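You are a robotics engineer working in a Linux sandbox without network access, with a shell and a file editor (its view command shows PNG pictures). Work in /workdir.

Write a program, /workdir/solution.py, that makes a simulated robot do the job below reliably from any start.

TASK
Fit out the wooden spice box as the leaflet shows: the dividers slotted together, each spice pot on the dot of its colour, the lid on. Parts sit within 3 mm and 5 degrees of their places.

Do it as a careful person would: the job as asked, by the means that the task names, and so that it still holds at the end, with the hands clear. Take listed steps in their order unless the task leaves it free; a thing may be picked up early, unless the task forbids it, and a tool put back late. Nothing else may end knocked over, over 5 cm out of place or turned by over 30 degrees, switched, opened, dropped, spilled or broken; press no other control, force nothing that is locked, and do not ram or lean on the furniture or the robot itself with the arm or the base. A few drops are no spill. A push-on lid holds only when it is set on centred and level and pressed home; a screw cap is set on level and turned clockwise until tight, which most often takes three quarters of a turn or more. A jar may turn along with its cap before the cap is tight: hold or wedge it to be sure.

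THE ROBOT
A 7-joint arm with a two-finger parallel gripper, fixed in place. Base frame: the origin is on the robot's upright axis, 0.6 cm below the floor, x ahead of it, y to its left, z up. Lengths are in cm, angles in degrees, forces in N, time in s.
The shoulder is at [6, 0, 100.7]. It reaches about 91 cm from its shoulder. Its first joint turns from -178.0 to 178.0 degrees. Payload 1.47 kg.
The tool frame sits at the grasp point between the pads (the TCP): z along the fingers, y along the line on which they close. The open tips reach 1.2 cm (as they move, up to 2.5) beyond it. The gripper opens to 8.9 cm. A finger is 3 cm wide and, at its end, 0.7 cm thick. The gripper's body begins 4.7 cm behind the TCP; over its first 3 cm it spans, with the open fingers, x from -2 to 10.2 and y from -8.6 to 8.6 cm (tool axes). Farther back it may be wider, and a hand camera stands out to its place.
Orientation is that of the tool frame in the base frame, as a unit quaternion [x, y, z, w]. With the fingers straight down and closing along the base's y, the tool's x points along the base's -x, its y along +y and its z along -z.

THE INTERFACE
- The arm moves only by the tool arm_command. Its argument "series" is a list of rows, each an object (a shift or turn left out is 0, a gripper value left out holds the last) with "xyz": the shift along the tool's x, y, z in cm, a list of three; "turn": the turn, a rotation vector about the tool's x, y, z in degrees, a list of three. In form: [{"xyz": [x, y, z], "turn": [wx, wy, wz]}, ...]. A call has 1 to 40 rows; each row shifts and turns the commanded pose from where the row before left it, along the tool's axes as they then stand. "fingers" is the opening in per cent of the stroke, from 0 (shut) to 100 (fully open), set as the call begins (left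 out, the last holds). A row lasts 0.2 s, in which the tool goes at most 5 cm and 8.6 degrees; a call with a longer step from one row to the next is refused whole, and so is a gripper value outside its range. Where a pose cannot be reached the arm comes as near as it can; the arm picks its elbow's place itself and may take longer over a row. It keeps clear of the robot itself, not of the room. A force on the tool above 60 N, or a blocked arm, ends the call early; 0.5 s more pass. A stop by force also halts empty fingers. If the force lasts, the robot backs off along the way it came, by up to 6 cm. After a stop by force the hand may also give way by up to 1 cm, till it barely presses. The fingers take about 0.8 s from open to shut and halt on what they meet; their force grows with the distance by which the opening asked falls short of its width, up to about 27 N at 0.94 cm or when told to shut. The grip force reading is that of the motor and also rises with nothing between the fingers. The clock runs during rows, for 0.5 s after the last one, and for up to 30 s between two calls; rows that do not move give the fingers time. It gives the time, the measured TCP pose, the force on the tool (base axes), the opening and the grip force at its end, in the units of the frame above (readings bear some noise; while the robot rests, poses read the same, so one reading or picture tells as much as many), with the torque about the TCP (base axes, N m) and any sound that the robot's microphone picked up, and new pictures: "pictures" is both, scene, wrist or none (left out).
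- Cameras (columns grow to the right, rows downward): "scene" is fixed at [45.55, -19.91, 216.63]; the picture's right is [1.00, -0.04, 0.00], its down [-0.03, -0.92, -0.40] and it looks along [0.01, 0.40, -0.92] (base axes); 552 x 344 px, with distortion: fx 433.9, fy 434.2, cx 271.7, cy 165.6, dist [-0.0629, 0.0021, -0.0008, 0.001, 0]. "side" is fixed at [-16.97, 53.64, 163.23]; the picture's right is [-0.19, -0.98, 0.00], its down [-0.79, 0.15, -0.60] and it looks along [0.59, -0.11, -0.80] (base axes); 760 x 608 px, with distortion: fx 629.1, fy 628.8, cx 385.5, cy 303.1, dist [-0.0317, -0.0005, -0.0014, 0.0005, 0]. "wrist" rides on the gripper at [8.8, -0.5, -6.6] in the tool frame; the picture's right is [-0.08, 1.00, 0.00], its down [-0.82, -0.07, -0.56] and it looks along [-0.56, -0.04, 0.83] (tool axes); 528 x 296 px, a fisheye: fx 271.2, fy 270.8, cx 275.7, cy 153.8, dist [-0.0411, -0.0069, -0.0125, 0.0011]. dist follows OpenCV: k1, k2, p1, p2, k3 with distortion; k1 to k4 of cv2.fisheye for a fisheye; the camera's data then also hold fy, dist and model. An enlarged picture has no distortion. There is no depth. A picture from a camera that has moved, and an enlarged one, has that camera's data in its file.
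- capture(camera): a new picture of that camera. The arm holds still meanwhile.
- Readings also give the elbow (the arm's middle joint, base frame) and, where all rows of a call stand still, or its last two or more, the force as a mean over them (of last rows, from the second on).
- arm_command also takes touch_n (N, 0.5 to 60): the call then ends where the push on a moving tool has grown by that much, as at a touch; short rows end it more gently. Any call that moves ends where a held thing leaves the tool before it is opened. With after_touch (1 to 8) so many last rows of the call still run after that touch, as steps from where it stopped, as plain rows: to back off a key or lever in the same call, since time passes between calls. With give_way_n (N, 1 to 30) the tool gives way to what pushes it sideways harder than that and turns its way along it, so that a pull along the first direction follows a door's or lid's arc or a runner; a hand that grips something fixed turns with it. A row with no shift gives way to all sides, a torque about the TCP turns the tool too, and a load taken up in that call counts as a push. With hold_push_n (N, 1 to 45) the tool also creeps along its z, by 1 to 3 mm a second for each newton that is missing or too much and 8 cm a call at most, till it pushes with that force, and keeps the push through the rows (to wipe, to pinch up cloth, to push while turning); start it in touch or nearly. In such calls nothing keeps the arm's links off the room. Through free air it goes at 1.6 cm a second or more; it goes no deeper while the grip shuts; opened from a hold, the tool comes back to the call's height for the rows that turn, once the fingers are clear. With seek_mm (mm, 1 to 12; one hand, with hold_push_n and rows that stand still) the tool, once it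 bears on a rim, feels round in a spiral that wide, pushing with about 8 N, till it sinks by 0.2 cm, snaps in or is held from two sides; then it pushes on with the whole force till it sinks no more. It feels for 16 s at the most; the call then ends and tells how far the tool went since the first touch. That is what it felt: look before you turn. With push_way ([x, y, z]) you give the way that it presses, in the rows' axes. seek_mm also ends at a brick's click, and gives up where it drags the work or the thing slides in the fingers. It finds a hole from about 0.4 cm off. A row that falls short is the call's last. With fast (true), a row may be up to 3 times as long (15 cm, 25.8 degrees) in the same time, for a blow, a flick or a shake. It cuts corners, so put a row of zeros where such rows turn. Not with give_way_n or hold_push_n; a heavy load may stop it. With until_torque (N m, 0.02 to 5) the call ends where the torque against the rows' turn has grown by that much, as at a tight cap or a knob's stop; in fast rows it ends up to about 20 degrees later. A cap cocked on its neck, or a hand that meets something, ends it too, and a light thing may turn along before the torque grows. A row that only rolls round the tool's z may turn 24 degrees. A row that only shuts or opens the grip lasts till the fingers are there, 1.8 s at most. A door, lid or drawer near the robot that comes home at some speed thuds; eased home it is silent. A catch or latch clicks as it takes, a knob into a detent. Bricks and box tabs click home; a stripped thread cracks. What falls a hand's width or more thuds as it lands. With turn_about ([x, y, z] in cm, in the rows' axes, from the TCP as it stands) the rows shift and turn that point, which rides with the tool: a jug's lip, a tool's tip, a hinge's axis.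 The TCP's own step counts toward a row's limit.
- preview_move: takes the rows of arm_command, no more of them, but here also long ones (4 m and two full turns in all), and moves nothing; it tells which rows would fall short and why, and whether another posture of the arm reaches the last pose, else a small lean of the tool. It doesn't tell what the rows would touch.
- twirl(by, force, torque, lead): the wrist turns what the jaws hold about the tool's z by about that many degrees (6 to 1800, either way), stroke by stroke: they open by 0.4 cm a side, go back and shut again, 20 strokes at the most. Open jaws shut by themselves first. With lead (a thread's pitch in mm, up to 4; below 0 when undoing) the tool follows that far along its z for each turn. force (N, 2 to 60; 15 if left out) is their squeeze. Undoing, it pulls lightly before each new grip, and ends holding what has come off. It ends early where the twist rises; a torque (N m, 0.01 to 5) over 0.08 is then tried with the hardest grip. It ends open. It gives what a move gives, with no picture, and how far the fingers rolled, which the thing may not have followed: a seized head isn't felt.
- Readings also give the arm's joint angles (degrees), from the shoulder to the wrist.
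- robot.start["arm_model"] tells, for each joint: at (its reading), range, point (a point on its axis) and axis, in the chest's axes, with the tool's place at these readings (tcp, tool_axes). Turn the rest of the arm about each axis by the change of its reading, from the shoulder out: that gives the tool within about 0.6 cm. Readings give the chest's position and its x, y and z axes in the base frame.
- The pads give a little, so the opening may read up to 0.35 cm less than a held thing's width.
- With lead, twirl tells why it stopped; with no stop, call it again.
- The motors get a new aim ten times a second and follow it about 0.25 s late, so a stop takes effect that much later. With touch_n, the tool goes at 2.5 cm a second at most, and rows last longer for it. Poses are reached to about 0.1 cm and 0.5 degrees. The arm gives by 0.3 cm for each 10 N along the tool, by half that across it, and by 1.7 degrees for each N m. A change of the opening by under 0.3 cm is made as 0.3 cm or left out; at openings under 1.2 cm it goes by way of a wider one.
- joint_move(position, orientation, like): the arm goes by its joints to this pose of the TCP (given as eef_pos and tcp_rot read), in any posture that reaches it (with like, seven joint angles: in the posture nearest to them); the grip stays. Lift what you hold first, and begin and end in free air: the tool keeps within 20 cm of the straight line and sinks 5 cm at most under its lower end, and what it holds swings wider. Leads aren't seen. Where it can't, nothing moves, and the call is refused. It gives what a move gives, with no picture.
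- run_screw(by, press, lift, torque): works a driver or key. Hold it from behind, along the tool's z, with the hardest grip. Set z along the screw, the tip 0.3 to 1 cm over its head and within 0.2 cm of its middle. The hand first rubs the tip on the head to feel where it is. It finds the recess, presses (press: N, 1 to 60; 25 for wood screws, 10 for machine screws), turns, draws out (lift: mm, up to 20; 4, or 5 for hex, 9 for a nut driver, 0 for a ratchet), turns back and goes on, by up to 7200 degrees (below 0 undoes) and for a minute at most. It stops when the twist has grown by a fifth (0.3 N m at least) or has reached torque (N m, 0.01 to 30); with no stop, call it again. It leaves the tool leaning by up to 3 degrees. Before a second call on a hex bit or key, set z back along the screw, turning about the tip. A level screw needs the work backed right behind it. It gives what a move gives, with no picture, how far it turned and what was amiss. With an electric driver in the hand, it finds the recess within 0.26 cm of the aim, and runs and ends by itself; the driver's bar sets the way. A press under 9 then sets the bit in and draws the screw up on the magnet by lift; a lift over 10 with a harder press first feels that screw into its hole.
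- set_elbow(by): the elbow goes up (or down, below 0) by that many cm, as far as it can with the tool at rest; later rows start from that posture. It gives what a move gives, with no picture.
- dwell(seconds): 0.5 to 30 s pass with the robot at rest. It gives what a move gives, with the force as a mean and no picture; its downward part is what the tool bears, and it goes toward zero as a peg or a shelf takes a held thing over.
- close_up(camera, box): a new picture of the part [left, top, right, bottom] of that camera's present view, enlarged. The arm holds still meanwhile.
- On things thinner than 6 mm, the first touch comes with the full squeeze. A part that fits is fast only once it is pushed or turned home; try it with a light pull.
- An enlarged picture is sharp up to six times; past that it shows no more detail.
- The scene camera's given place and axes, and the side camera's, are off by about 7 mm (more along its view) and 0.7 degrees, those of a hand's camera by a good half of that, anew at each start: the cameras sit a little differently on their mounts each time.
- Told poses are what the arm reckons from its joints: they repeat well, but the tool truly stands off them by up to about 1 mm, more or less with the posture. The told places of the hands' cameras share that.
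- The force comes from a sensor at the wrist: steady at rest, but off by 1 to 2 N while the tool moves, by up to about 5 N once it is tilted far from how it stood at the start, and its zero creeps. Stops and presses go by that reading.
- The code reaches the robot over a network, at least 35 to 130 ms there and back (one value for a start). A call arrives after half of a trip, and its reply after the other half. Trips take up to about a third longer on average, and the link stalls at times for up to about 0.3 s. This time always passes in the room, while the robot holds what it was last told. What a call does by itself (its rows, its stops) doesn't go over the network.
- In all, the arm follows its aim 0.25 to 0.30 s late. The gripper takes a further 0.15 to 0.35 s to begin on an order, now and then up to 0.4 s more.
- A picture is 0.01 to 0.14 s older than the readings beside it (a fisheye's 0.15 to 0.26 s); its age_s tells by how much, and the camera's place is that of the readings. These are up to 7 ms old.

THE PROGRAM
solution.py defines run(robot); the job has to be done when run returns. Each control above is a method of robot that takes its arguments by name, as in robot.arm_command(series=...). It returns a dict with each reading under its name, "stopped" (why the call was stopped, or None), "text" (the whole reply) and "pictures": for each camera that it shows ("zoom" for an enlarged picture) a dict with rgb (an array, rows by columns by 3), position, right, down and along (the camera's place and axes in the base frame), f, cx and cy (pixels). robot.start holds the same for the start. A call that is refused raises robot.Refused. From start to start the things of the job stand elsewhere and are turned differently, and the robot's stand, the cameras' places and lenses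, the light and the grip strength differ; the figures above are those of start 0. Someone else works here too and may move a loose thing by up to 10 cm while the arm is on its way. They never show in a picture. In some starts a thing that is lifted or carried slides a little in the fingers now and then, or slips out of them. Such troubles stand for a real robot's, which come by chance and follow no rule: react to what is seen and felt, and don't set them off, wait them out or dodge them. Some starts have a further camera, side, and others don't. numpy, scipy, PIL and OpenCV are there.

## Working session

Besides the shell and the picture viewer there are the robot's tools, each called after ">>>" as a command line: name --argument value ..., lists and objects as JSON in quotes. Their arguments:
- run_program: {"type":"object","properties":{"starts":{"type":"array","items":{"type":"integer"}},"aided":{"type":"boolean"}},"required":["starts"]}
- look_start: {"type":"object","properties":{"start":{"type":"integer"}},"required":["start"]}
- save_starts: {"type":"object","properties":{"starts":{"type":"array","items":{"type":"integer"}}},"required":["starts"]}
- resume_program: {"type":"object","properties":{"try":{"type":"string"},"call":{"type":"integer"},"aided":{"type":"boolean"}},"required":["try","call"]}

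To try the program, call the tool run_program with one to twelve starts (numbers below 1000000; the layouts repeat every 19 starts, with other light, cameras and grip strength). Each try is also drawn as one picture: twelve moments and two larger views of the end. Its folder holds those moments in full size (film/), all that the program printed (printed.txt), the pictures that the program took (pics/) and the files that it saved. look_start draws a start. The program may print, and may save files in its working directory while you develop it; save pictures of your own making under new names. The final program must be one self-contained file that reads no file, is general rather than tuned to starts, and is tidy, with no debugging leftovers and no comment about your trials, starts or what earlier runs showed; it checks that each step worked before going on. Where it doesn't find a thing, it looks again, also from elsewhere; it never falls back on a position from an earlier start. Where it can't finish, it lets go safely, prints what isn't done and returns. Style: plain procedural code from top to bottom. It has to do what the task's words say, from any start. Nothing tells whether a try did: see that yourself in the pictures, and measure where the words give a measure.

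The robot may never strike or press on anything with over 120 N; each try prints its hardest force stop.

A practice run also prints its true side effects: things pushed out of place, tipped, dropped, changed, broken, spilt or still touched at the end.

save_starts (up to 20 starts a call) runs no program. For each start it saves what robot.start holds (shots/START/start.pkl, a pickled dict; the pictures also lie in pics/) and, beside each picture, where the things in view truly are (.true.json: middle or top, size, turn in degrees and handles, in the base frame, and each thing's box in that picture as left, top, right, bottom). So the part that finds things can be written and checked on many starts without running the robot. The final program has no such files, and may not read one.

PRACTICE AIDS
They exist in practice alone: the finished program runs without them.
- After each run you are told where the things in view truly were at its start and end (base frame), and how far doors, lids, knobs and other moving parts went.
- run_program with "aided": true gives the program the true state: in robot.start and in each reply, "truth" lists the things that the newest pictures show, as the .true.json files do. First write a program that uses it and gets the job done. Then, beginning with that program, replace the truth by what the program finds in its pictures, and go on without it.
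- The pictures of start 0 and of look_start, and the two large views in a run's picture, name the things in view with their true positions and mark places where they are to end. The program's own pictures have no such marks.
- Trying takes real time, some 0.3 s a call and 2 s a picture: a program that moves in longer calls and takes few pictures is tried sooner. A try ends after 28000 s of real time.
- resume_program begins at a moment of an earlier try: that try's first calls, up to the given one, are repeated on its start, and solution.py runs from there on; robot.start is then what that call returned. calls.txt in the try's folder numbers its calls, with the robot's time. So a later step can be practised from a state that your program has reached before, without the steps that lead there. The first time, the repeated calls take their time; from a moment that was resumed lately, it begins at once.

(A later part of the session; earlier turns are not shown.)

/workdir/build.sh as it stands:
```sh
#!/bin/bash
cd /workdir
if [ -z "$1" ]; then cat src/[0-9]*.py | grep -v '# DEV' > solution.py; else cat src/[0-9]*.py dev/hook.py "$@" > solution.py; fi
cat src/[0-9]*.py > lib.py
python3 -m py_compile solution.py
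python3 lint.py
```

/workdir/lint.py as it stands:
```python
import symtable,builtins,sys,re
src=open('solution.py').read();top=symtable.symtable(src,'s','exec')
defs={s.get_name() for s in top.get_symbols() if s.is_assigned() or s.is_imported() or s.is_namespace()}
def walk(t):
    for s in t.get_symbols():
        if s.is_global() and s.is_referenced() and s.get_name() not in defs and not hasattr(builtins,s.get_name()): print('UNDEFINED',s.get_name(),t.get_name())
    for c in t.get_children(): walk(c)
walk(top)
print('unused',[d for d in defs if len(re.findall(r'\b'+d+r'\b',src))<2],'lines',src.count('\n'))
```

```bash
cd /workdir && cat src/60_recover.py src/80_begin.py; cat score.py; cat /tmp/chk.py; cat seq.py
```

```text
# ---------------------------------------------------------------- righting a part that has fallen

def set_down(job, goal):
    """Lowers a held part to a pose of the hand until it touches, and lets it go; tells whether it got there."""
    travel(job, raised(goal, 3))
    job.left_at = place(job.tool)
    if holds(job):
        feel_down(job, goal[2, 3] - 1, 3)
    there = holds(job) and norm(place(job.tool) - place(goal)) < 1.5
    print("  set down", there, job.tool[2, 3] - goal[2, 3], job.readings["joint angles"])  # DEV
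    let_go(job)
    return there


def lean_to_stand(held):
    """The lean of the hand at which a held pot will drop onto its base, or None."""
    lean = min(range(-20, 59, 2), key=lambda lean: max(tilt_of(hand((0, 0, 0), 0, lean) @ held), 8) + 0.1 * abs(lean))
    return lean if tilt_of(hand((0, 0, 0), 0, lean) @ held) < 36 else None


def pot_grips(job, part, frame):
    """Ways to take a fallen pot, as cost, pose of the hand and width: round its wall, or else by its ends."""
    tilt, mouth = tilt_of(frame), bearing(frame[:3, 2])
    ways = [(turn, part.width, depth, 0.8) for depth in (0.3, 1.2, 2.2, 3.2, 4.1)
            for turn in (range(0, 360, 30) if abs(tilt - 90) > 75 else (0, 180))]
    if abs(tilt - 90) < 20:
        ways += [(turn, part.high, 2.2, past) for turn in (-90, 90) for past in (0.5, -0.9)]
    grips = []
    for (turn, width, depth, past), lean in product(ways, range(-25, 56, 5)):
        grip = hand(moved(frame, -UP * depth), mouth + turn, lean) @ pose((0, 0, past - tip_reach(width)))
        held = inv(grip) @ frame
        stand = lean_to_stand(held)
        left = 70 if stand is None else tilt_of(hand((0, 0, 0), 0, stand) @ held) + 0.2 * abs(stand)
        grips.append((left + 0.5 * abs(lean) + 10 * (abs(depth - 2.2) - past), grip, width))
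    return grips


def stand_up(job, part, held):
    """Sets a pot on the empty divider rest: on its base, or else lying where the combs keep it from rolling off."""
    slots = [place(source) for source in job.sources["divider"]]
    middle = (np.min(slots, axis=0) + np.max(slots, axis=0)) / 2
    heading = outward(job, middle)
    away = heading + wrap(yaw_of(job.sources["divider"][-1]) + 90 - heading, 180)
    yaw, lean = heading + np.copysign(45, wrap(yaw_of(job.box) + 90 - heading)), lean_to_stand(held)
    if lean is None:
        lean = min(range(-20, 59, 2),
                   key=lambda lean: abs(tilt_of(hand(middle, 0, lean) @ held) - 90) + 0.3 * abs(lean))
        mouth = bearing((hand(middle, 0, lean) @ held)[:3, 2])
        yaw = away + 180 - mouth if abs(lean) < 25 else yaw + wrap(away - mouth - yaw, 180)
    for nearer in range(5):
        goal = hand(moved(level(middle, heading), (-nearer, 0, 0)), yaw, lean) @ pose(-moved(held, -UP * part.high / 2))
        goal = raised(goal, job.table + REST_FLOOR - moved(goal @ held, drum(POT_RADIUS, -POT_HIGH, 0))[:, 2].min())
        if in_reach(job, raised(goal, 10)):
            break
    print("EVENT stand", lean, round(tilt_of(goal @ held)))  # DEV
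    part.laid = (goal @ held)[:3, 2] if set_down(job, goal) else np.zeros(3)


def upper_face(frame):
    """The middle of the broad face that a fallen divider shows."""
    return frame @ pose((0, 0, -DIVIDER_HIGH / 2), (np.copysign(90, -frame[2, 1]), 0, 0)) @ pose(UP * DIVIDER_THICK / 2)


def divider_grips(job, part, frame):
    """Ways to take a divider that lies flat by its long edges, as cost, pose of the hand and width."""
    grips = []
    for along, turn, lean in product((0, -5.5, 5.5, -8.4, 8.4), (0, 180), (0, -10, 10, 20, 30)):
        grip = upper_face(frame) @ hand((along, 0, -0.85), turn, lean) @ pose((0, 0, -tip_reach(part.high)))
        grip = raised(grip, 0.02 * abs(lean))
        grips.append((2 * abs(along) + 2 * abs(lean) + 0.05 * abs(wrap(yaw_of(grip) - outward(job, place(grip)))),
                      grip, part.high))
    return grips


def pinch_pose(job, corner):
    """The slanted hand, with one finger under the edge of a divider that lies across a corner of the box."""
    slant = corner @ pose(turn=(0, -45, 0)) @ pose((PINCH / 2 - 0.5, 0, tip_reach(PINCH) - 0.95))
    return min((slant @ hand((0, 0, 0), turn) for turn in (-90, 90)),
               key=lambda grip: abs(wrap(yaw_of(grip) - outward(job, place(job.box)))))


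def pinch_up(job, part, grip):
    """Takes a lying divider by its faces: one finger pins it while the other tips up its top edge."""
    set_fingers(job, PINCH)
    way = way_out(grip)
    if travel(job, pose(way * HOVER) @ grip):
        shift_by(job, -way * HOVER, LEAST_SHIFT, touch_n=4)
    if norm(place(job.tool) - place(grip)) < 0.5:
        set_fingers(job, SHUT)
        shift_by(job, 2 * UP, LEAST_SHIFT)
        set_fingers(job, SHUT)
        job.holding, job.taken_at = part.width, job.tool
    print("EVENT scoop", job.readings["width"])  # DEV
    held = lift(job, part, inv(hand((1, 0, 1.3), 0)))
    if held is None:
        let_go(job, PINCH)
    return held


def turn_up(job, part, held):
    """Lays a divider that is held flat across a corner of the box, and takes it again by its faces."""
    def laying(corner):
        flat = pose(-pinch_pose(job, corner)[:3, 0]) @ corner @ pose(UP * DIVIDER_THICK / 2, (0, -90, 0))
        return max((flat @ level((0, 0, 0), turn) @ inv(held) for turn in (-90, 90)), key=tilt_of)

    def cost(corner):
        aside = abs(wrap(yaw_of(corner) - outward(job, place(job.box))))
        return abs(aside - 80) - 200 * in_reach(job, raised(laying(corner), 9), 0.6)

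    corner = min((job.box @ side @ level((0, 0, 0), 45) @ pose((8.7, 0, WALL_TOP)) for side in four_sides()), key=cost)
    return pinch_up(job, part, pinch_pose(job, corner)) if set_down(job, laying(corner)) else None


def fallen_grips(job, part, frame, prisms):
    """The grips that are in reach and leave room for the hand, the best first and no two at the same spot."""
    grips = (pot_grips if part.kind == "pot" else divider_grips)(job, part, frame)
    rooms = [room_for_hand(job, grip, width + 0.9, prisms) for _, grip, width in grips]
    kept = []
    for room, (_, grip, width) in sorted(zip(rooms, grips), key=lambda entry: entry[1][0] - 40 * min(entry[0], 0.6)):
        if (room > -0.1 and all(in_reach(job, raised(grip, up), 0.6) for up in (0, 10))
                and all(norm((grip - other)[:3, 1::2]) > 1.3 for other, _ in kept)):
            kept.append((grip, width))
    return kept


def drag_clear(job, part, frame, prisms):
    """Drags a fallen part with the finger tips to where the fingers can get at it.

    A divider goes lengthwise if there is room; crosswise it may catch in the rest and take that along.
    """
    def merit(step):
        shift = top[:3, :3] @ step
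        return (room_at(moved(top, outline) + shift, prisms) > 0, part.kind == "divider" and step[0] != 0,
                len(fallen_grips(job, part, pose(shift) @ frame, prisms)) > 0)

    if part.kind == "divider":
        top, outline = upper_face(frame), block(np.linspace(-9.5, 9.5, 20), (-0.8, 0, 0.8), [0])
    else:
        top = level(moved(frame, -UP * part.high / 2) + UP * POT_RADIUS, bearing(frame[:3, 2]) + 90)
        outline = ring(16) * 2.2 - UP * 2
    steps = job.chance.permutation([(4.5, 0, 0), (-4.5, 0, 0), (0, 1.5, 0), (0, -1.5, 0)])
    heading = outward(job, place(top))
    goal = hand(place(top) + UP * tip_reach(SHUT), heading + wrap(yaw_of(top) - heading, 180))
    drag(job, goal, top[:3, :3] @ max(steps, key=merit), 3)


def is_untouched(job, part, frame):
    """Whether a pose is that of a divider's twin, which still stands in its slot of the rest."""
    if part.kind != "divider" or abs(tilt_of(frame) - 90) < 72:
        return False
    half = UP * part.high / 2
    offsets = [np.abs(moved(inv(source) @ frame, -half) + half) for source in job.sources["divider"]]
    return any(x < 1.5 and z < 0.6 for x, _, z in offsets) and all(norm(offset) > 2 for offset in offsets)


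def take_fallen(job, part, middle):
    """Looks from all sides for a part that lies near a point, and takes it or leaves it better placed.

    Gives whether it was there, and its pose in the hand if it is held ready for its seat.
    """
    job.searches += 1
    set_fingers(job, OPEN)
    changes = changes_since(job, part)
    views = [look_at(job, middle, 37)] + [look_at(job, middle, 38, turn, -11) for turn in range(-150, 151, 60)]
    views = [view for view in views if view]
    if len(views) < 4:
        return False, None
    others = {other.kind == "pot" or other.colour: other for other in [*parts_in_order(), part]}
    standing = [prism_of(other, frame) for other in others.values() for frame in spot(job, views[0], other, middle)]
    found = spot_fallen(job, views, changes, part, middle)
    if not found:
        return False, None
    _, frame = max(found, key=lambda entry: entry[0] - 8 * is_untouched(job, part, entry[1]))
    frame = right_way_round(job, views, part, frame)
    job.left_at = place(frame)
    print("EVENT fallen", part.name, round(tilt_of(frame)))  # DEV
    centre = moved(frame, -UP * part.high / 2)
    job.pots = [pot for pot in job.pots if norm((place(pot) - centre)[:2]) > POT_RADIUS]
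    prisms = obstacles_known(job) + [prism for prism in standing if room_at(centre[None], [prism]) == 1]
    upright = part.kind == "lid" or part.kind == "divider" and tilt_of(frame) < 48
    if upright:
        grips = [(grip, part.width) for grip in [choose_grip(job, part, frame)] if grip is not None]
    else:
        grips = fallen_grips(job, part, frame, prisms)
    for grip, width in grips[:3]:
        set_fingers(job, part.opening if upright else width + 0.9)
        if not travel(job, pose(way_out(grip) * HOVER) @ grip):
            continue
        held = pick_up(job, part, frame, grip, width)
        if held is not None and not upright:
            return True, (stand_up if part.kind == "pot" else turn_up)(job, part, held)
        if held is not None or job.shut_on:
            return True, held
    if not upright:
        drag_clear(job, part, frame, prisms)
    return True, None


# ---------------------------------------------------------------- the job

def begin(robot):
    """Everything that the steps share: the arm's state and what is known of the things so far."""
    start = robot.start
    job = SimpleNamespace(
        robot=robot, model=start["arm_model"], chest=pose(start["chest position"]), camera_error=np.eye(4),
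        box=None, table=None, colours=None, overview=None, searches=0, chance=np.random.default_rng(0),
        fitted=[],  # the parts that are in their seats
        pots=[],  # the other pots in the last picture
        sources={"divider": [], "pot": [], "lid": []},  # where parts stood when they were taken
        holding=None, taken_at=None, shut_on=False,  # the last grip: its width, its pose, whether the fingers got there
        left_at=None, mishaps=[])  # where the part in work was last, and where parts were lost before
    note(job, start)
    job.chest[:3, :3] = np.array(start["chest axes"]).T
    job.shoulder = moved(job.chest, job.model["point"][1])
    job.mount = inv(job.tool) @ told_camera(start["pictures"]["wrist"])
    return job


def fetch(job, part):
    """Seeks a part where it was left, then all round the box; gives whether it was found, and its pose in the hand."""
    lookouts = sorted(moved(job.box, LOOKOUTS),
                      key=lambda point: -sum(norm(point - place(source)) < 18 for source in job.sources[part.kind]))
    plans = []
    if job.left_at is not None:
        point = np.r_[job.left_at[:2], job.table + 2]
        job.mishaps = [point] + [other for other in job.mishaps if norm(other - point) > 8]
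        plans = [(take_fallen, point)] if part.kind == "divider" else [(take_standing, point), (take_fallen, point)]
    plans += [(take_standing, point) for point in [*lookouts, *(lookouts + job.box[:3, :3] @ (3, -3, 0))]]
    plans += [(take_fallen, point) for point in job.mishaps + lookouts]
    for take, point in plans:
        if job.searches >= MOST_SEARCHES:
            break
        found, held = take(job, part, point)
        if found:
            return True, held
    return False, None


def fit_part(job, part, attempts, last_seen=None):
    """Fetches a part, seats it and checks it, starting over where a step fails."""
    job.left_at = last_seen
    for attempt in range(attempts):
        print("PART", part.name, attempt, job.readings["time"])  # DEV
        found, held = fetch(job, part)
        if not found:
            break
        if held is not None and put_in(job, part, held):
            if is_home(job, part):
                job.fitted.append(part)
                return True
            print("EVENT unseated", part.name)  # DEV
        blocked = holds(job)
        if blocked:
            print("EVENT put back", part.name)  # DEV
            set_down(job, job.taken_at)
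        job.holding = None
        watch_box(job, part)
        if blocked and part.kind == "pot":
            break
    return False


def fit_pots(job, pots):
    """Fits the pots. Then it goes over them again, for those that were hemmed in or have been jolted since."""
    for _ in range(4):
        troubles = 0
        for pot in pots:
            was_in = any(other is pot for other in job.fitted)
            job.fitted = [other for other in job.fitted if other is not pot]
            if was_in and is_seated(job, pot):
                job.fitted.append(pot)
            else:
                troubles += 1
                fit_part(job, pot, 8, place(job.box @ pot.seat) if was_in else None)
        if not troubles:
            break
    return sum(part.kind == "pot" for part in job.fitted) == len(pots)


def run(robot):
    job = begin(robot)
    parts = parts_in_order()
    dividers, pots, (lid,) = ([part for part in parts if part.kind == kind] for kind in ("divider", "pot", "lid"))
    try:
        if not (find_box(job) and watch_box(job, parts[0])):
            print("The box was not found.")
        elif all(fit_part(job, divider, 20) for divider in dividers) and fit_pots(job, pots):
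            fit_part(job, lid, 12)
    except robot.Refused as refusal:
        print("The robot refused a move:", refusal)
    if holds(job):
        feel_down(job, job.table + 2, 3)
        let_go(job)
    if job.table is not None:
        rise_to(job, job.table + 25)
    missing = [part.name for part in parts if not any(other is part for other in job.fitted)]
    print("Not in place: " + ", ".join(missing) if missing else "The spice box is fitted out.")
import sys,glob,re,numpy as np,logs
from lib import *
for d in sorted(sum([glob.glob(f'runs/{a}_*') for a in sys.argv[1:]],[]),key=lambda d:(d[:8],int(d.split('start')[1]))):
    L=logs.read(d);T=[r['truth'] for _,_,r in L if r.get('truth') and any('wooden' in t['name'] for t in r['truth'])]
    o=open(d+'/out.txt').read();w={}
    if T:
        T=T[-1];b=[t for t in T if 'wooden' in t['name']][0];B=level(np.subtract(b['centre'],(0,0,1.2)),yaw_of(logs.views(d)[max(logs.views(d))][1]['box']))
        for p in parts_in_order():
            c=moved(B@p.seat,(0,0,{'pot':-2.2,'divider':-1.5,'lid':-.35}[p.kind]))
            e=min([norm(c-t['centre']) for t in T if p.kind in t['name'] and (p.colour in t['name'] or p.kind=='lid')]+[99]);w[p.kind]=round(float(max(w.get(p.kind,0),e)),2)
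    ev=[];part=''
    for l in o.split('\n'):
        n=l[1:l.find(']')]
        if 'PART' in l: part=' '.join(l.split()[2:-2])
        if 'left the tool' in l or 'DROP' in l and not any(part+'@' in e and 'drop' in e for e in ev): ev.append(f'drop {part}@{n}')
        if '  down ' in l and float(l.split()[2])>1.3: ev.append(f'block {part}@{n}:{l.split()[2]}')
        if 'REFUSED' in l: ev.append('refused@'+n)
        if 'EVENT' in l: ev.append(l.split('EVENT')[1].strip()+'@'+n)
    print(d[5:],w,'reach',o.count('out of reach'),ev,o.strip().split('\n')[-1][:50])
import numpy as np
D={
4000:([60.9,29.0,75.8,-48],[(63.4,31.3,76.1,132),(58.6,31.5,76.1,-138),(58.4,26.7,76.1,132),(63.2,26.5,76.1,-138)],[(61.4,38.5),(65.7,33.5),(70.3,28.6),(56.4,34.0),(61.0,28.9),(65.4,24.0),(51.5,29.5),(56.0,24.5),(60.5,19.5)],(60.9,29.1)),
4001:([48.5,-25.6,76.6,-92],[(51.9,-25.8),(48.6,-22.3),(45.2,-25.5),(48.4,-29.0)],[(55.6,-19.2),(55.2,-25.9),(55.1,-32.7),(48.9,-19.0),(48.6,-25.7),(48.3,-32.3),(42.2,-18.8),(41.9,-25.5),(41.5,-32.1)],(48.6,-25.7)),
4002:([48.1,-14.4,75.4,-89],[(44.7,-14.5),(48.1,-11.1),(51.4,-14.4),(48.2,-17.8)],[(54.6,-7.6),(54.9,-14.3),(54.8,-21.0),(48.0,-7.7),(48.0,-14.4),(48.2,-21.0),(41.3,-7.8),(41.5,-14.5),(41.5,-21.2)],(48.1,-14.5)),
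4003:([55.4,33.4,76.9,-40],[(53.2,30.9),(52.8,35.6),(57.5,36.0),(58.0,31.3)],[(54.6,42.8),(59.6,38.5),(64.8,34.3),(50.3,37.7),(55.5,33.4),(60.5,29.1),(46.0,32.5),(51.0,28.2),(56.2,24.0)],(55.4,33.4)),
4004:([47.3,-20.8,76.0,-86],[(43.9,-21.1),(47.0,-17.5),(50.6,-20.6),(47.6,-24.2)],[(53.5,-13.7),(54.0,-20.3),(54.7,-27.0),(46.9,-14.2),(47.4,-20.9),(47.7,-27.5),(40.1,-14.7),(40.7,-21.4),(41.1,-28.1)],(47.4,-20.9)),
4005:([52.2,21.7,77.0,-41],[(54.3,24.2),(54.8,19.5),(50.0,19.1),(49.7,23.9)],[(51.4,31.2),(56.6,26.8),(61.6,22.3),(47.1,26.1),(52.3,21.7),(57.3,17.3),(42.6,20.9),(47.9,16.6),(52.8,12.2)],(52.2,21.7)),
4006:([49.8,-8.5,76.5,-84],[(53.1,-8.1),(50.2,-11.8),(46.4,-8.9),(49.4,-5.1)],[(55.7,-1.1),(56.4,-7.7),(57.3,-14.4),(49.0,-1.9),(49.9,-8.4),(50.7,-15.1),(42.5,-2.5),(43.1,-9.2),(43.9,-15.9)],(49.9,-8.4)),
4007:([44.4,36.2,76.4,-39],[(42.3,33.6),(41.9,38.3),(46.5,38.8),(47.0,34.1)],[(43.5,45.6),(48.7,41.4),(53.9,37.1),(39.2,40.5),(44.4,36.2),(49.7,31.9),(35.0,35.2),(40.3,31.1),(45.4,26.8)],(44.5,36.2)),
4008:([55.2,31.2,76.1,-45],[(52.9,28.9),(52.7,33.6),(57.6,33.6),(57.6,28.9)],[(55.2,40.8),(59.9,36.0),(64.8,31.4),(50.5,35.9),(55.3,31.3),(60.0,26.5),(45.8,31.3),(50.6,26.5),(55.3,21.8)],(55.3,31.2)),
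4009:([53.1,39.1,76.6,-45],[(50.7,36.8),(50.7,41.5),(55.4,41.6),(55.5,36.8)],[(53.0,48.7),(57.8,43.8),(62.6,39.1),(48.4,43.8),(53.2,39.0),(57.9,34.3),(43.7,39.1),(48.4,34.3),(53.3,29.7)],(53.1,39.2)),
}
for s,(b,d,p,l) in D.items():
    a=np.radians(b[3]);R=np.array([[np.cos(a),-np.sin(a)],[np.sin(a),np.cos(a)]])
    loc=lambda q:(np.array(q[:2])-b[:2])@R
    e=[np.linalg.norm(loc(q)-np.array([i%3-1,1-i//3])*6.7) for i,q in enumerate(p)]
    ed=[np.linalg.norm(np.abs(loc(q))-((0,3.35) if i%2==0 else (3.35,0))) for i,q in enumerate(d)]
    print(s,'pots',round(max(e),2),'dividers',round(max(ed),2),'lid',round(np.linalg.norm(loc(l)),2))
import sys
for s in sys.argv[1:]:
    L=[l.split() for l in open(f'/workdir/runs/{s}/calls.txt')]
    out='';n=0
    for l in L:
        if l[3]=='close_up': out+=(f' {n}[{l[0]}]' if n>3 else '.');n=0
        else: n+=1
    print(s,out)
```

```bash
cd /workdir && ./build.sh && grep -c DEV solution.py; md5sum solution.py; cp solution.py /tmp/solution_a.py
```

```text
unused ['run'] lines 1593
0
8fcf0d44ea115a7db0f0327a8d886434  solution.py
```

>>> run_program --starts '[6000,6001,6002,6003,6004,6005,6006,6007,6008,6009]'

```text
start 6000: the program ran to its end; ended at 685 s after 389 calls; force stops 0; side effects: none; picture: runs/032_start6000/film.png
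truly, at the start (base frame, cm): wooden spice box middle [52.2, 21.7, 77.0], turned -41.0 degrees; pale divider middle [66.3, -3.1, 77.1], turned 130.0 degrees; dark divider middle [58.4, -9.6, 77.1], turned -50.0 degrees; pale divider middle [61.1, -7.4, 77.1], turned 130.0 degrees; dark divider middle [63.7, -5.2, 77.1], turned -50.0 degrees; yellow spice pot middle [42.6, 41.7, 77.5], turned 112.0 degrees; red spice pot middle [27.2, 55.8, 77.5], turned 8.0 degrees; green spice pot middle [29.6, 43.4, 77.5], turned -141.0 degrees; black spice pot middle [33.4, 36.8, 77.5], turned -53.0 degrees; white spice pot middle [29.9, 30.5, 77.5], turned -159.0 degrees; brown spice pot middle [36.5, 47.5, 77.5], turned 52.0 degrees; pink spice pot middle [22.1, 46.1, 77.5], turned 21.0 degrees; orange spice pot middle [22.2, 38.3, 77.5], turned 129.0 degrees; purple spice pot middle [15.5, 43.2, 77.5], turned -131.0 degrees; spice box lid middle [78.9, 8.9, 78.2], turned -49.0 degrees; white parts tray middle [29.0, 42.6, 75.6], turned -46.0 degrees
truly, at the end (base frame, cm): wooden spice box middle [52.3, 21.8, 77.0], turned -40.0 degrees; pale divider middle [54.5, 24.3, 77.3], turned 140.0 degrees; dark divider middle [49.8, 23.9, 77.3], turned 50.0 degrees; pale divider middle [50.1, 19.2, 77.3], turned 140.0 degrees; dark divider middle [54.9, 19.6, 77.3], turned 50.0 degrees; yellow spice pot middle [51.6, 31.2, 78.0], turned 177.0 degrees; red spice pot middle [56.7, 26.9, 78.0], turned 63.0 degrees; green spice pot middle [61.8, 22.6, 78.0], turned -118.0 degrees; black spice pot middle [47.3, 26.1, 78.0], turned -62.0 degrees; white spice pot middle [52.4, 21.8, 78.0], turned -137.0 degrees; brown spice pot middle [57.4, 17.4, 78.0], turned 108.0 degrees;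 pink spice pot middle [43.0, 21.1, 78.0], turned 61.0 degrees; orange spice pot middle [48.1, 16.7, 78.0], turned 156.0 degrees; purple spice pot middle [53.0, 12.3, 78.0], turned -104.0 degrees; spice box lid middle [52.4, 21.8, 80.4], turned -40.0 degrees; leaflet middle [67.7, 53.0, 88.2], turned -44.0 degrees
The spice box is fitted out.

start 6001: the program ran to its end; ended at 676 s after 382 calls; force stops 0; side effects: none; picture: runs/032_start6001/film.png
truly, at the start (base frame, cm): wooden spice box middle [49.8, -8.5, 76.5], turned -84.0 degrees; pale divider middle [46.3, -37.5, 76.6], turned -83.0 degrees; dark divider middle [39.6, -38.3, 76.6], turned 97.0 degrees; pale divider middle [43.0, -37.9, 76.6], turned 97.0 degrees; dark divider middle [36.2, -38.7, 76.6], turned -83.0 degrees; yellow spice pot middle [38.2, 12.0, 77.1], turned 96.0 degrees; red spice pot middle [43.1, 23.8, 77.1], turned 5.0 degrees; green spice pot middle [50.9, 29.1, 77.1], turned 107.0 degrees; black spice pot middle [34.9, 31.1, 77.1], turned 47.0 degrees; white spice pot middle [52.8, 22.0, 77.1], turned 73.0 degrees; brown spice pot middle [35.3, 18.8, 77.1], turned 53.0 degrees; pink spice pot middle [42.5, 30.4, 77.1], turned -62.0 degrees; orange spice pot middle [52.6, 15.1, 77.1], turned 46.0 degrees; purple spice pot middle [46.2, 15.7, 77.1], turned -37.0 degrees; spice box lid middle [65.1, -35.0, 77.8], turned -80.0 degrees; white parts tray middle [44.5, 21.9, 75.2], turned -84.0 degrees
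truly, at the end (base frame, cm): wooden spice box middle [49.9, -8.5, 76.5], turned -84.0 degrees; pale divider middle [53.2, -8.1, 76.8], turned -84.0 degrees; dark divider middle [49.5, -5.1, 76.8], turned -174.0 degrees; pale divider middle [46.6, -8.8, 76.8], turned 96.0 degrees; dark divider middle [50.3, -11.8, 76.8], turned 6.0 degrees; yellow spice pot middle [55.8, -1.0, 77.5], turned 117.0 degrees; red spice pot middle [56.5, -7.7, 77.5], turned 43.0 degrees; green spice pot middle [57.4, -14.3, 77.5], turned 156.0 degrees; black spice pot middle [49.1, -1.9, 77.5], turned 71.0 degrees; white spice pot middle [50.0, -8.5, 77.5], turned 130.0 degrees; brown spice pot middle [50.7, -15.1, 77.5], turned 72.0 degrees; pink spice pot middle [42.5, -2.6, 77.5], turned -20.0 degrees; orange spice pot middle [43.3, -9.2, 77.5], turned 50.0 degrees; purple spice pot middle [44.0, -15.9, 77.5], turned 3.0 degrees; spice box lid middle [50.0, -8.5, 80.0], turned -84.0 degrees; leaflet middle [81.9, 3.4, 87.8], turned -83.0 degrees
The spice box is fitted out.

start 6002: the program ran to its end; ended at 666 s after 379 calls; force stops 0; side effects: none; picture: runs/032_start6002/film.png
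truly, at the start (base frame, cm): wooden spice box middle [44.3, 36.1, 76.4], turned -39.0 degrees; pale divider middle [55.1, 5.2, 76.5], turned 135.0 degrees; dark divider middle [57.5, 7.6, 76.5], turned 135.0 degrees; pale divider middle [59.9, 10.0, 76.5], turned 135.0 degrees; dark divider middle [62.3, 12.4, 76.5], turned 135.0 degrees; yellow spice pot middle [27.5, 48.7, 77.0], turned -179.0 degrees; red spice pot middle [20.6, 64.8, 77.0], turned -28.0 degrees; green spice pot middle [13.4, 59.3, 77.0], turned -19.0 degrees; black spice pot middle [19.9, 40.3, 77.0], turned -127.0 degrees; white spice pot middle [15.3, 47.2, 77.0], turned -171.0 degrees; brown spice pot middle [7.3, 50.3, 77.0], turned -90.0 degrees; pink spice pot middle [19.9, 53.6, 77.0], turned -74.0 degrees; orange spice pot middle [32.1, 55.3, 77.0], turned 173.0 degrees; purple spice pot middle [26.1, 57.5, 77.0], turned -86.0 degrees; spice box lid middle [73.7, 27.9, 77.7], turned -38.0 degrees; divider rest middle [58.7, 8.8, 75.2], turned -45.0 degrees
truly, at the end (base frame, cm): wooden spice box middle [44.3, 36.1, 76.4], turned -39.0 degrees; pale divider middle [42.2, 33.5, 76.7], turned 141.0 degrees; dark divider middle [41.7, 38.2, 76.7], turned -129.0 degrees; pale divider middle [46.4, 38.7, 76.7], turned 141.0 degrees; dark divider middle [46.9, 33.9, 76.7], turned -129.0 degrees; yellow spice pot middle [43.5, 45.4, 77.4], turned -141.0 degrees; red spice pot middle [48.6, 41.1, 77.4], turned 20.0 degrees; green spice pot middle [53.8, 37.0, 77.4], turned 23.0 degrees; black spice pot middle [39.1, 40.3, 77.4], turned -113.0 degrees; white spice pot middle [44.5, 36.0, 77.4], turned -144.0 degrees; brown spice pot middle [49.6, 31.9, 77.4], turned -63.0 degrees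; pink spice pot middle [34.9, 35.1, 77.4], turned -54.0 degrees; orange spice pot middle [40.1, 30.9, 77.4], turned -127.0 degrees; purple spice pot middle [45.4, 26.7, 77.4], turned -31.0 degrees; spice box lid middle [44.4, 36.1, 79.9], turned -39.0 degrees; white parts tray middle [21.0, 52.6, 75.1], turned -39.0 degrees
The spice box is fitted out.

start 6003: the program ran to its end; ended at 876 s after 458 calls; force stops 0; side effects: none; picture: runs/032_start6003/film.png
truly, at the start (base frame, cm): wooden spice box middle [55.2, 31.2, 76.1], turned -45.0 degrees; pale divider middle [65.4, 1.7, 76.2], turned -46.0 degrees; dark divider middle [70.3, 6.5, 76.2], turned -46.0 degrees; pale divider middle [67.9, 4.1, 76.2], turned 134.0 degrees; dark divider middle [63.0, -0.6, 76.2], turned 134.0 degrees; yellow spice pot middle [26.0, 44.2, 76.7], turned 139.0 degrees; red spice pot middle [31.5, 49.9, 76.7], turned 160.0 degrees; green spice pot middle [29.3, 56.5, 76.7], turned -122.0 degrees; black spice pot middle [36.3, 55.9, 76.7], turned 92.0 degrees; white spice pot middle [43.2, 50.6, 76.7], turned 8.0 degrees; brown spice pot middle [36.5, 44.9, 76.7], turned 11.0 degrees; pink spice pot middle [34.4, 63.3, 76.7], turned -97.0 degrees; orange spice pot middle [31.9, 40.8, 76.7], turned -171.0 degrees; purple spice pot middle [20.3, 49.7, 76.7], turned 46.0 degrees; spice box lid middle [83.9, 17.0, 77.4], turned -46.0 degrees; white parts tray middle [32.8, 50.5, 74.8], turned -49.0 degrees
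truly, at the end (base frame, cm): wooden spice box middle [55.6, 31.4, 76.1], turned -45.0 degrees; pale divider middle [53.2, 29.1, 76.4], turned -45.0 degrees; dark divider middle [57.9, 29.1, 76.4], turned 45.0 degrees; pale divider middle [57.9, 33.8, 76.4], turned 135.0 degrees; dark divider middle [53.2, 33.8, 76.4], turned -135.0 degrees; yellow spice pot middle [55.5, 40.9, 77.1], turned -51.0 degrees; red spice pot middle [60.3, 36.2, 77.1], turned -162.0 degrees; green spice pot middle [65.1, 31.5, 77.1], turned -78.0 degrees; black spice pot middle [50.8, 36.0, 77.1], turned 140.0 degrees; white spice pot middle [55.6, 31.4, 77.1], turned 61.0 degrees; brown spice pot middle [60.3, 26.7, 77.1], turned 6.0 degrees; pink spice pot middle [46.1, 31.3, 77.1], turned -42.0 degrees; orange spice pot middle [50.9, 26.7, 77.1], turned -148.0 degrees; purple spice pot middle [55.7, 22.0, 77.1], turned 73.0 degrees; spice box lid middle [55.6, 31.5, 79.6], turned -45.0 degrees; white parts tray middle [32.8, 50.5, 74.8], turned -49.0 degrees
The spice box is fitted out.

start 6004: the program ran to its end; ended at 813 s after 427 calls; force stops 0; side effects: none; picture: runs/032_start6004/film.png
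truly, at the start (base frame, cm): wooden spice box middle [53.1, 39.1, 76.6], turned -45.0 degrees; pale divider middle [60.5, 6.8, 76.7], turned 128.0 degrees; dark divider middle [63.2, 8.9, 76.7], turned 128.0 degrees; pale divider middle [68.5, 13.1, 76.7], turned -52.0 degrees; dark divider middle [65.9, 11.0, 76.7], turned -52.0 degrees; yellow spice pot middle [29.9, 56.9, 77.2], turned 14.0 degrees; red spice pot middle [41.7, 55.5, 77.2], turned -169.0 degrees; green spice pot middle [33.7, 62.2, 77.2], turned -30.0 degrees; black spice pot middle [31.7, 41.9, 77.2], turned 106.0 degrees; white spice pot middle [17.1, 53.3, 77.2], turned -47.0 degrees; brown spice pot middle [37.3, 51.3, 77.2], turned 62.0 degrees; pink spice pot middle [24.9, 61.4, 77.2], turned 107.0 degrees; orange spice pot middle [28.2, 67.7, 77.2], turned 132.0 degrees; purple spice pot middle [25.8, 48.8, 77.2], turned 49.0 degrees; spice box lid middle [84.2, 25.5, 77.9], turned -35.0 degrees; divider rest middle [64.5, 9.9, 75.4], turned -52.0 degrees
truly, at the end (base frame, cm): wooden spice box middle [53.1, 39.2, 76.6], turned -45.0 degrees; pale divider middle [55.5, 41.6, 76.9], turned 135.0 degrees; dark divider middle [50.8, 41.5, 76.9], turned -135.0 degrees; pale divider middle [50.8, 36.8, 76.9], turned -45.0 degrees; dark divider middle [55.5, 36.8, 76.9], turned -135.0 degrees; yellow spice pot middle [53.1, 48.8, 77.6], turned 12.0 degrees; red spice pot middle [57.9, 44.0, 77.6], turned 174.0 degrees; green spice pot middle [62.8, 39.1, 77.6], turned 13.0 degrees; black spice pot middle [48.4, 43.8, 77.6], turned 108.0 degrees; white spice pot middle [53.2, 39.1, 77.6], turned -28.0 degrees; brown spice pot middle [57.9, 34.4, 77.6], turned 94.0 degrees; pink spice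 pot middle [43.7, 39.1, 77.6], turned 95.0 degrees; orange spice pot middle [48.3, 34.4, 77.6], turned 101.0 degrees; purple spice pot middle [53.1, 29.6, 77.6], turned 61.0 degrees; spice box lid middle [53.2, 39.2, 80.1], turned -45.0 degrees; white parts tray middle [30.0, 55.8, 75.3], turned -39.0 degrees
The spice box is fitted out.

start 6005: the program ran to its end; ended at 673 s after 356 calls; force stops 0; side effects: none; picture: runs/032_start6005/film.png
truly, at the start (base frame, cm): wooden spice box middle [62.0, 21.6, 76.5], turned -37.0 degrees; pale divider middle [71.2, -7.3, 76.6], turned 127.0 degrees; dark divider middle [68.5, -9.3, 76.6], turned 127.0 degrees; pale divider middle [74.0, -5.3, 76.6], turned 127.0 degrees; dark divider middle [76.7, -3.2, 76.6], turned 127.0 degrees; yellow spice pot middle [39.4, 38.9, 77.2], turned -175.0 degrees; red spice pot middle [45.1, 33.5, 77.2], turned 61.0 degrees; green spice pot middle [46.8, 45.2, 77.2], turned 26.0 degrees; black spice pot middle [32.4, 37.4, 77.2], turned -8.0 degrees; white spice pot middle [39.8, 55.0, 77.2], turned -96.0 degrees; brown spice pot middle [33.4, 44.6, 77.2], turned 98.0 degrees; pink spice pot middle [37.2, 30.2, 77.2], turned 136.0 degrees; orange spice pot middle [50.7, 38.3, 77.2], turned -29.0 degrees; purple spice pot middle [26.1, 42.1, 77.2], turned -151.0 degrees; spice box lid middle [88.9, 9.3, 77.8], turned -40.0 degrees
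truly, at the end (base frame, cm): wooden spice box middle [62.1, 21.6, 76.5], turned -37.0 degrees; pale divider middle [64.1, 24.3, 76.8], turned 143.0 degrees; dark divider middle [59.4, 23.7, 76.8], turned -127.0 degrees; pale divider middle [60.1, 19.0, 76.8], turned 143.0 degrees; dark divider middle [64.8, 19.6, 76.8], turned -127.0 degrees; yellow spice pot middle [60.8, 31.1, 77.5], turned -137.0 degrees; red spice pot middle [66.2, 27.0, 77.5], turned 79.0 degrees; green spice pot middle [71.4, 23.0, 77.5], turned 87.0 degrees; black spice pot middle [56.8, 25.7, 77.5], turned -35.0 degrees; white spice pot middle [62.2, 21.7, 77.5], turned -36.0 degrees; brown spice pot middle [67.4, 17.6, 77.5], turned 137.0 degrees; pink spice pot middle [52.7, 20.3, 77.5], turned 161.0 degrees; orange spice pot middle [58.1, 16.3, 77.5], turned 23.0 degrees; purple spice pot middle [63.4, 12.2, 77.5], turned -118.0 degrees; spice box lid middle [62.2, 21.6, 80.0], turned -37.0 degrees; white parts tray middle [39.6, 41.3, 75.2], turned -46.0 degrees
The spice box is fitted out.

start 6006: the program ran to its end; ended at 663 s after 388 calls; force stops 0; side effects: none; picture: runs/032_start6006/film.png
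truly, at the start (base frame, cm): wooden spice box middle [56.6, 19.5, 77.0], turned -42.0 degrees; pale divider middle [69.4, -11.8, 77.1], turned 139.0 degrees; dark divider middle [67.2, -14.4, 77.1], turned 139.0 degrees; pale divider middle [71.6, -9.3, 77.1], turned 139.0 degrees; dark divider middle [73.9, -6.7, 77.1], turned 139.0 degrees; yellow spice pot middle [19.7, 32.6, 77.6], turned 48.0 degrees; red spice pot middle [34.9, 43.1, 77.6], turned 65.0 degrees; green spice pot middle [33.0, 24.5, 77.6], turned 148.0 degrees; black spice pot middle [27.0, 30.8, 77.6], turned -42.0 degrees; white spice pot middle [42.3, 37.6, 77.6], turned 106.0 degrees; brown spice pot middle [35.7, 30.7, 77.6], turned -3.0 degrees; pink spice pot middle [32.0, 35.5, 77.6], turned 156.0 degrees; orange spice pot middle [28.1, 44.2, 77.6], turned 90.0 degrees; purple spice pot middle [23.4, 37.6, 77.6], turned 62.0 degrees; spice box lid middle [86.0, 8.9, 78.2], turned -27.0 degrees
truly, at the end (base frame, cm): wooden spice box middle [56.8, 19.6, 77.0], turned -42.0 degrees; pale divider middle [54.6, 17.1, 77.3], turned 138.0 degrees; dark divider middle [54.3, 21.9, 77.3], turned -132.0 degrees; pale divider middle [59.0, 22.1, 77.3], turned 138.0 degrees; dark divider middle [59.3, 17.4, 77.3], turned -132.0 degrees; yellow spice pot middle [56.3, 29.1, 78.0], turned 35.0 degrees; red spice pot middle [61.3, 24.6, 78.0], turned 112.0 degrees; green spice pot middle [66.3, 20.2, 78.0], turned 119.0 degrees; black spice pot middle [51.9, 24.2, 78.0], turned -53.0 degrees; white spice pot middle [56.8, 19.6, 78.0], turned 152.0 degrees; brown spice pot middle [61.8, 15.2, 78.0], turned 24.0 degrees; pink spice pot middle [47.4, 19.1, 78.0], turned -174.0 degrees; orange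 spice pot middle [52.4, 14.7, 78.0], turned 130.0 degrees; purple spice pot middle [57.3, 10.2, 78.0], turned 90.0 degrees; spice box lid middle [56.8, 19.6, 80.4], turned -42.0 degrees; leaflet middle [72.7, 50.2, 88.2], turned -48.0 degrees
The spice box is fitted out.

start 6007: the program ran to its end; ended at 714 s after 385 calls; force stops 0; side effects: none; picture: runs/032_start6007/film.png
truly, at the start (base frame, cm): wooden spice box middle [47.5, 26.4, 76.8], turned -47.0 degrees; pale divider middle [64.5, -0.6, 76.9], turned 135.0 degrees; dark divider middle [57.3, -7.9, 76.9], turned -45.0 degrees; pale divider middle [62.1, -3.0, 76.9], turned 135.0 degrees; dark divider middle [59.7, -5.4, 76.9], turned -45.0 degrees; yellow spice pot middle [26.2, 57.0, 77.4], turned -164.0 degrees; red spice pot middle [13.3, 44.0, 77.4], turned -6.0 degrees; green spice pot middle [18.1, 50.6, 77.4], turned 137.0 degrees; black spice pot middle [18.2, 39.9, 77.4], turned 21.0 degrees; white spice pot middle [30.5, 40.8, 77.4], turned 85.0 degrees; brown spice pot middle [25.1, 37.5, 77.4], turned -40.0 degrees; pink spice pot middle [23.4, 47.1, 77.4], turned -156.0 degrees; orange spice pot middle [29.2, 51.5, 77.4], turned 64.0 degrees; purple spice pot middle [34.3, 46.6, 77.4], turned 128.0 degrees; spice box lid middle [74.4, 14.8, 78.0], turned -51.0 degrees; white parts tray middle [24.5, 46.7, 75.4], turned -41.0 degrees
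truly, at the end (base frame, cm): wooden spice box middle [47.5, 26.4, 76.8], turned -47.0 degrees; pale divider middle [49.9, 28.7, 77.1], turned 133.0 degrees; dark divider middle [45.2, 28.8, 77.1], turned 43.0 degrees; pale divider middle [45.0, 24.1, 77.1], turned 133.0 degrees; dark divider middle [49.8, 24.0, 77.1], turned 43.0 degrees; yellow spice pot middle [47.9, 35.8, 77.8], turned -164.0 degrees; red spice pot middle [52.4, 31.0, 77.8], turned 11.0 degrees; green spice pot middle [57.0, 26.0, 77.8], turned 168.0 degrees; black spice pot middle [43.0, 31.4, 77.8], turned 35.0 degrees; white spice pot middle [47.6, 26.4, 77.8], turned 76.0 degrees; brown spice pot middle [52.1, 21.6, 77.8], turned -15.0 degrees; pink spice pot middle [38.1, 26.8, 77.8], turned -147.0 degrees; orange spice pot middle [42.6, 21.9, 77.8], turned 116.0 degrees; purple spice pot middle [47.2, 17.0, 77.8], turned 177.0 degrees; spice box lid middle [47.6, 26.4, 80.2], turned -47.0 degrees; white parts tray middle [24.5, 46.7, 75.4], turned -41.0 degrees
The spice box is fitted out.

start 6008: the program ran to its end; ended at 704 s after 394 calls; force stops 0; side effects: none; picture: runs/032_start6008/film.png
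truly, at the start (base frame, cm): wooden spice box middle [57.2, 19.9, 75.5], turned -46.0 degrees; pale divider middle [71.5, -8.1, 75.6], turned 143.0 degrees; dark divider middle [69.4, -10.8, 75.6], turned 143.0 degrees; pale divider middle [73.6, -5.4, 75.6], turned 143.0 degrees; dark divider middle [67.4, -13.5, 75.6], turned 143.0 degrees; yellow spice pot middle [22.2, 44.2, 76.1], turned -37.0 degrees; red spice pot middle [25.6, 30.0, 76.1], turned -96.0 degrees; green spice pot middle [17.5, 37.1, 76.1], turned 18.0 degrees; black spice pot middle [41.7, 39.2, 76.1], turned 26.0 degrees; white spice pot middle [31.3, 36.4, 76.1], turned -126.0 degrees; brown spice pot middle [36.7, 32.5, 76.1], turned -109.0 degrees; pink spice pot middle [35.5, 42.8, 76.1], turned -180.0 degrees; orange spice pot middle [31.8, 28.5, 76.1], turned -96.0 degrees; purple spice pot middle [30.9, 48.9, 76.1], turned 42.0 degrees; spice box lid middle [82.2, 9.3, 76.8], turned -40.0 degrees
truly, at the end (base frame, cm): wooden spice box middle [57.2, 19.9, 75.5], turned -46.0 degrees; pale divider middle [54.8, 17.6, 75.8], turned 133.0 degrees; dark divider middle [59.6, 17.5, 75.8], turned -136.0 degrees; pale divider middle [59.7, 22.2, 75.8], turned 133.0 degrees; dark divider middle [55.0, 22.4, 75.8], turned -136.0 degrees; yellow spice pot middle [57.5, 29.5, 76.5], turned -8.0 degrees; red spice pot middle [62.1, 24.5, 76.5], turned -84.0 degrees; green spice pot middle [66.7, 19.7, 76.5], turned 33.0 degrees; black spice pot middle [52.7, 24.8, 76.5], turned 76.0 degrees; white spice pot middle [57.3, 20.0, 76.5], turned -103.0 degrees; brown spice pot middle [61.8, 15.1, 76.5], turned -117.0 degrees; pink spice pot middle [47.8, 20.2, 76.5], turned -147.0 degrees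; orange spice pot middle [52.3, 15.3, 76.5], turned -85.0 degrees; purple spice pot middle [57.0, 10.5, 76.5], turned 88.0 degrees; spice box lid middle [57.3, 20.0, 79.0], turned -46.0 degrees; leaflet middle [75.5, 53.2, 86.8], turned -40.0 degrees
The spice box is fitted out.

start 6009: the program ran to its end; ended at 645 s after 367 calls; force stops 0; side effects: none; picture: runs/032_start6009/film.png
truly, at the start (base frame, cm): wooden spice box middle [54.5, 26.2, 76.2], turned -49.0 degrees; pale divider middle [57.4, -4.8, 76.3], turned 129.0 degrees; dark divider middle [60.1, -2.7, 76.3], turned 129.0 degrees; pale divider middle [65.3, 1.6, 76.3], turned -51.0 degrees; dark divider middle [62.7, -0.5, 76.3], turned -51.0 degrees; yellow spice pot middle [44.1, 45.5, 76.9], turned 13.0 degrees; red spice pot middle [30.7, 52.6, 76.9], turned -67.0 degrees; green spice pot middle [30.4, 35.8, 76.9], turned 8.0 degrees; black spice pot middle [25.0, 50.2, 76.9], turned -48.0 degrees; white spice pot middle [26.8, 43.0, 76.9], turned -36.0 degrees; brown spice pot middle [41.4, 51.7, 76.9], turned 159.0 degrees; pink spice pot middle [35.8, 48.7, 76.9], turned 119.0 degrees; orange spice pot middle [38.3, 39.7, 76.9], turned 143.0 degrees; purple spice pot middle [35.7, 57.5, 76.9], turned 83.0 degrees; spice box lid middle [81.7, 10.3, 77.5], turned -49.0 degrees; divider rest middle [61.4, -1.6, 75.0], turned -51.0 degrees
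truly, at the end (base frame, cm): wooden spice box middle [54.6, 26.2, 76.2], turned -49.0 degrees; pale divider middle [52.0, 24.0, 76.5], turned 131.0 degrees; dark divider middle [52.4, 28.7, 76.5], turned -139.0 degrees; pale divider middle [57.1, 28.4, 76.5], turned -49.0 degrees; dark divider middle [56.8, 23.7, 76.5], turned 41.0 degrees; yellow spice pot middle [55.2, 35.6, 77.2], turned 69.0 degrees; red spice pot middle [59.5, 30.6, 77.2], turned -76.0 degrees; green spice pot middle [64.0, 25.5, 77.2], turned 18.0 degrees; black spice pot middle [50.1, 31.3, 77.2], turned -21.0 degrees; white spice pot middle [54.6, 26.3, 77.2], turned -14.0 degrees; brown spice pot middle [58.9, 21.1, 77.2], turned 159.0 degrees; pink spice pot middle [45.1, 26.8, 77.2], turned 166.0 degrees; orange spice pot middle [49.5, 21.8, 77.2], turned 178.0 degrees; purple spice pot middle [53.8, 16.7, 77.2], turned 136.0 degrees; spice box lid middle [54.7, 26.2, 79.7], turned -49.0 degrees; white parts tray middle [34.6, 48.0, 74.9], turned -54.0 degrees
The spice box is fitted out.
```

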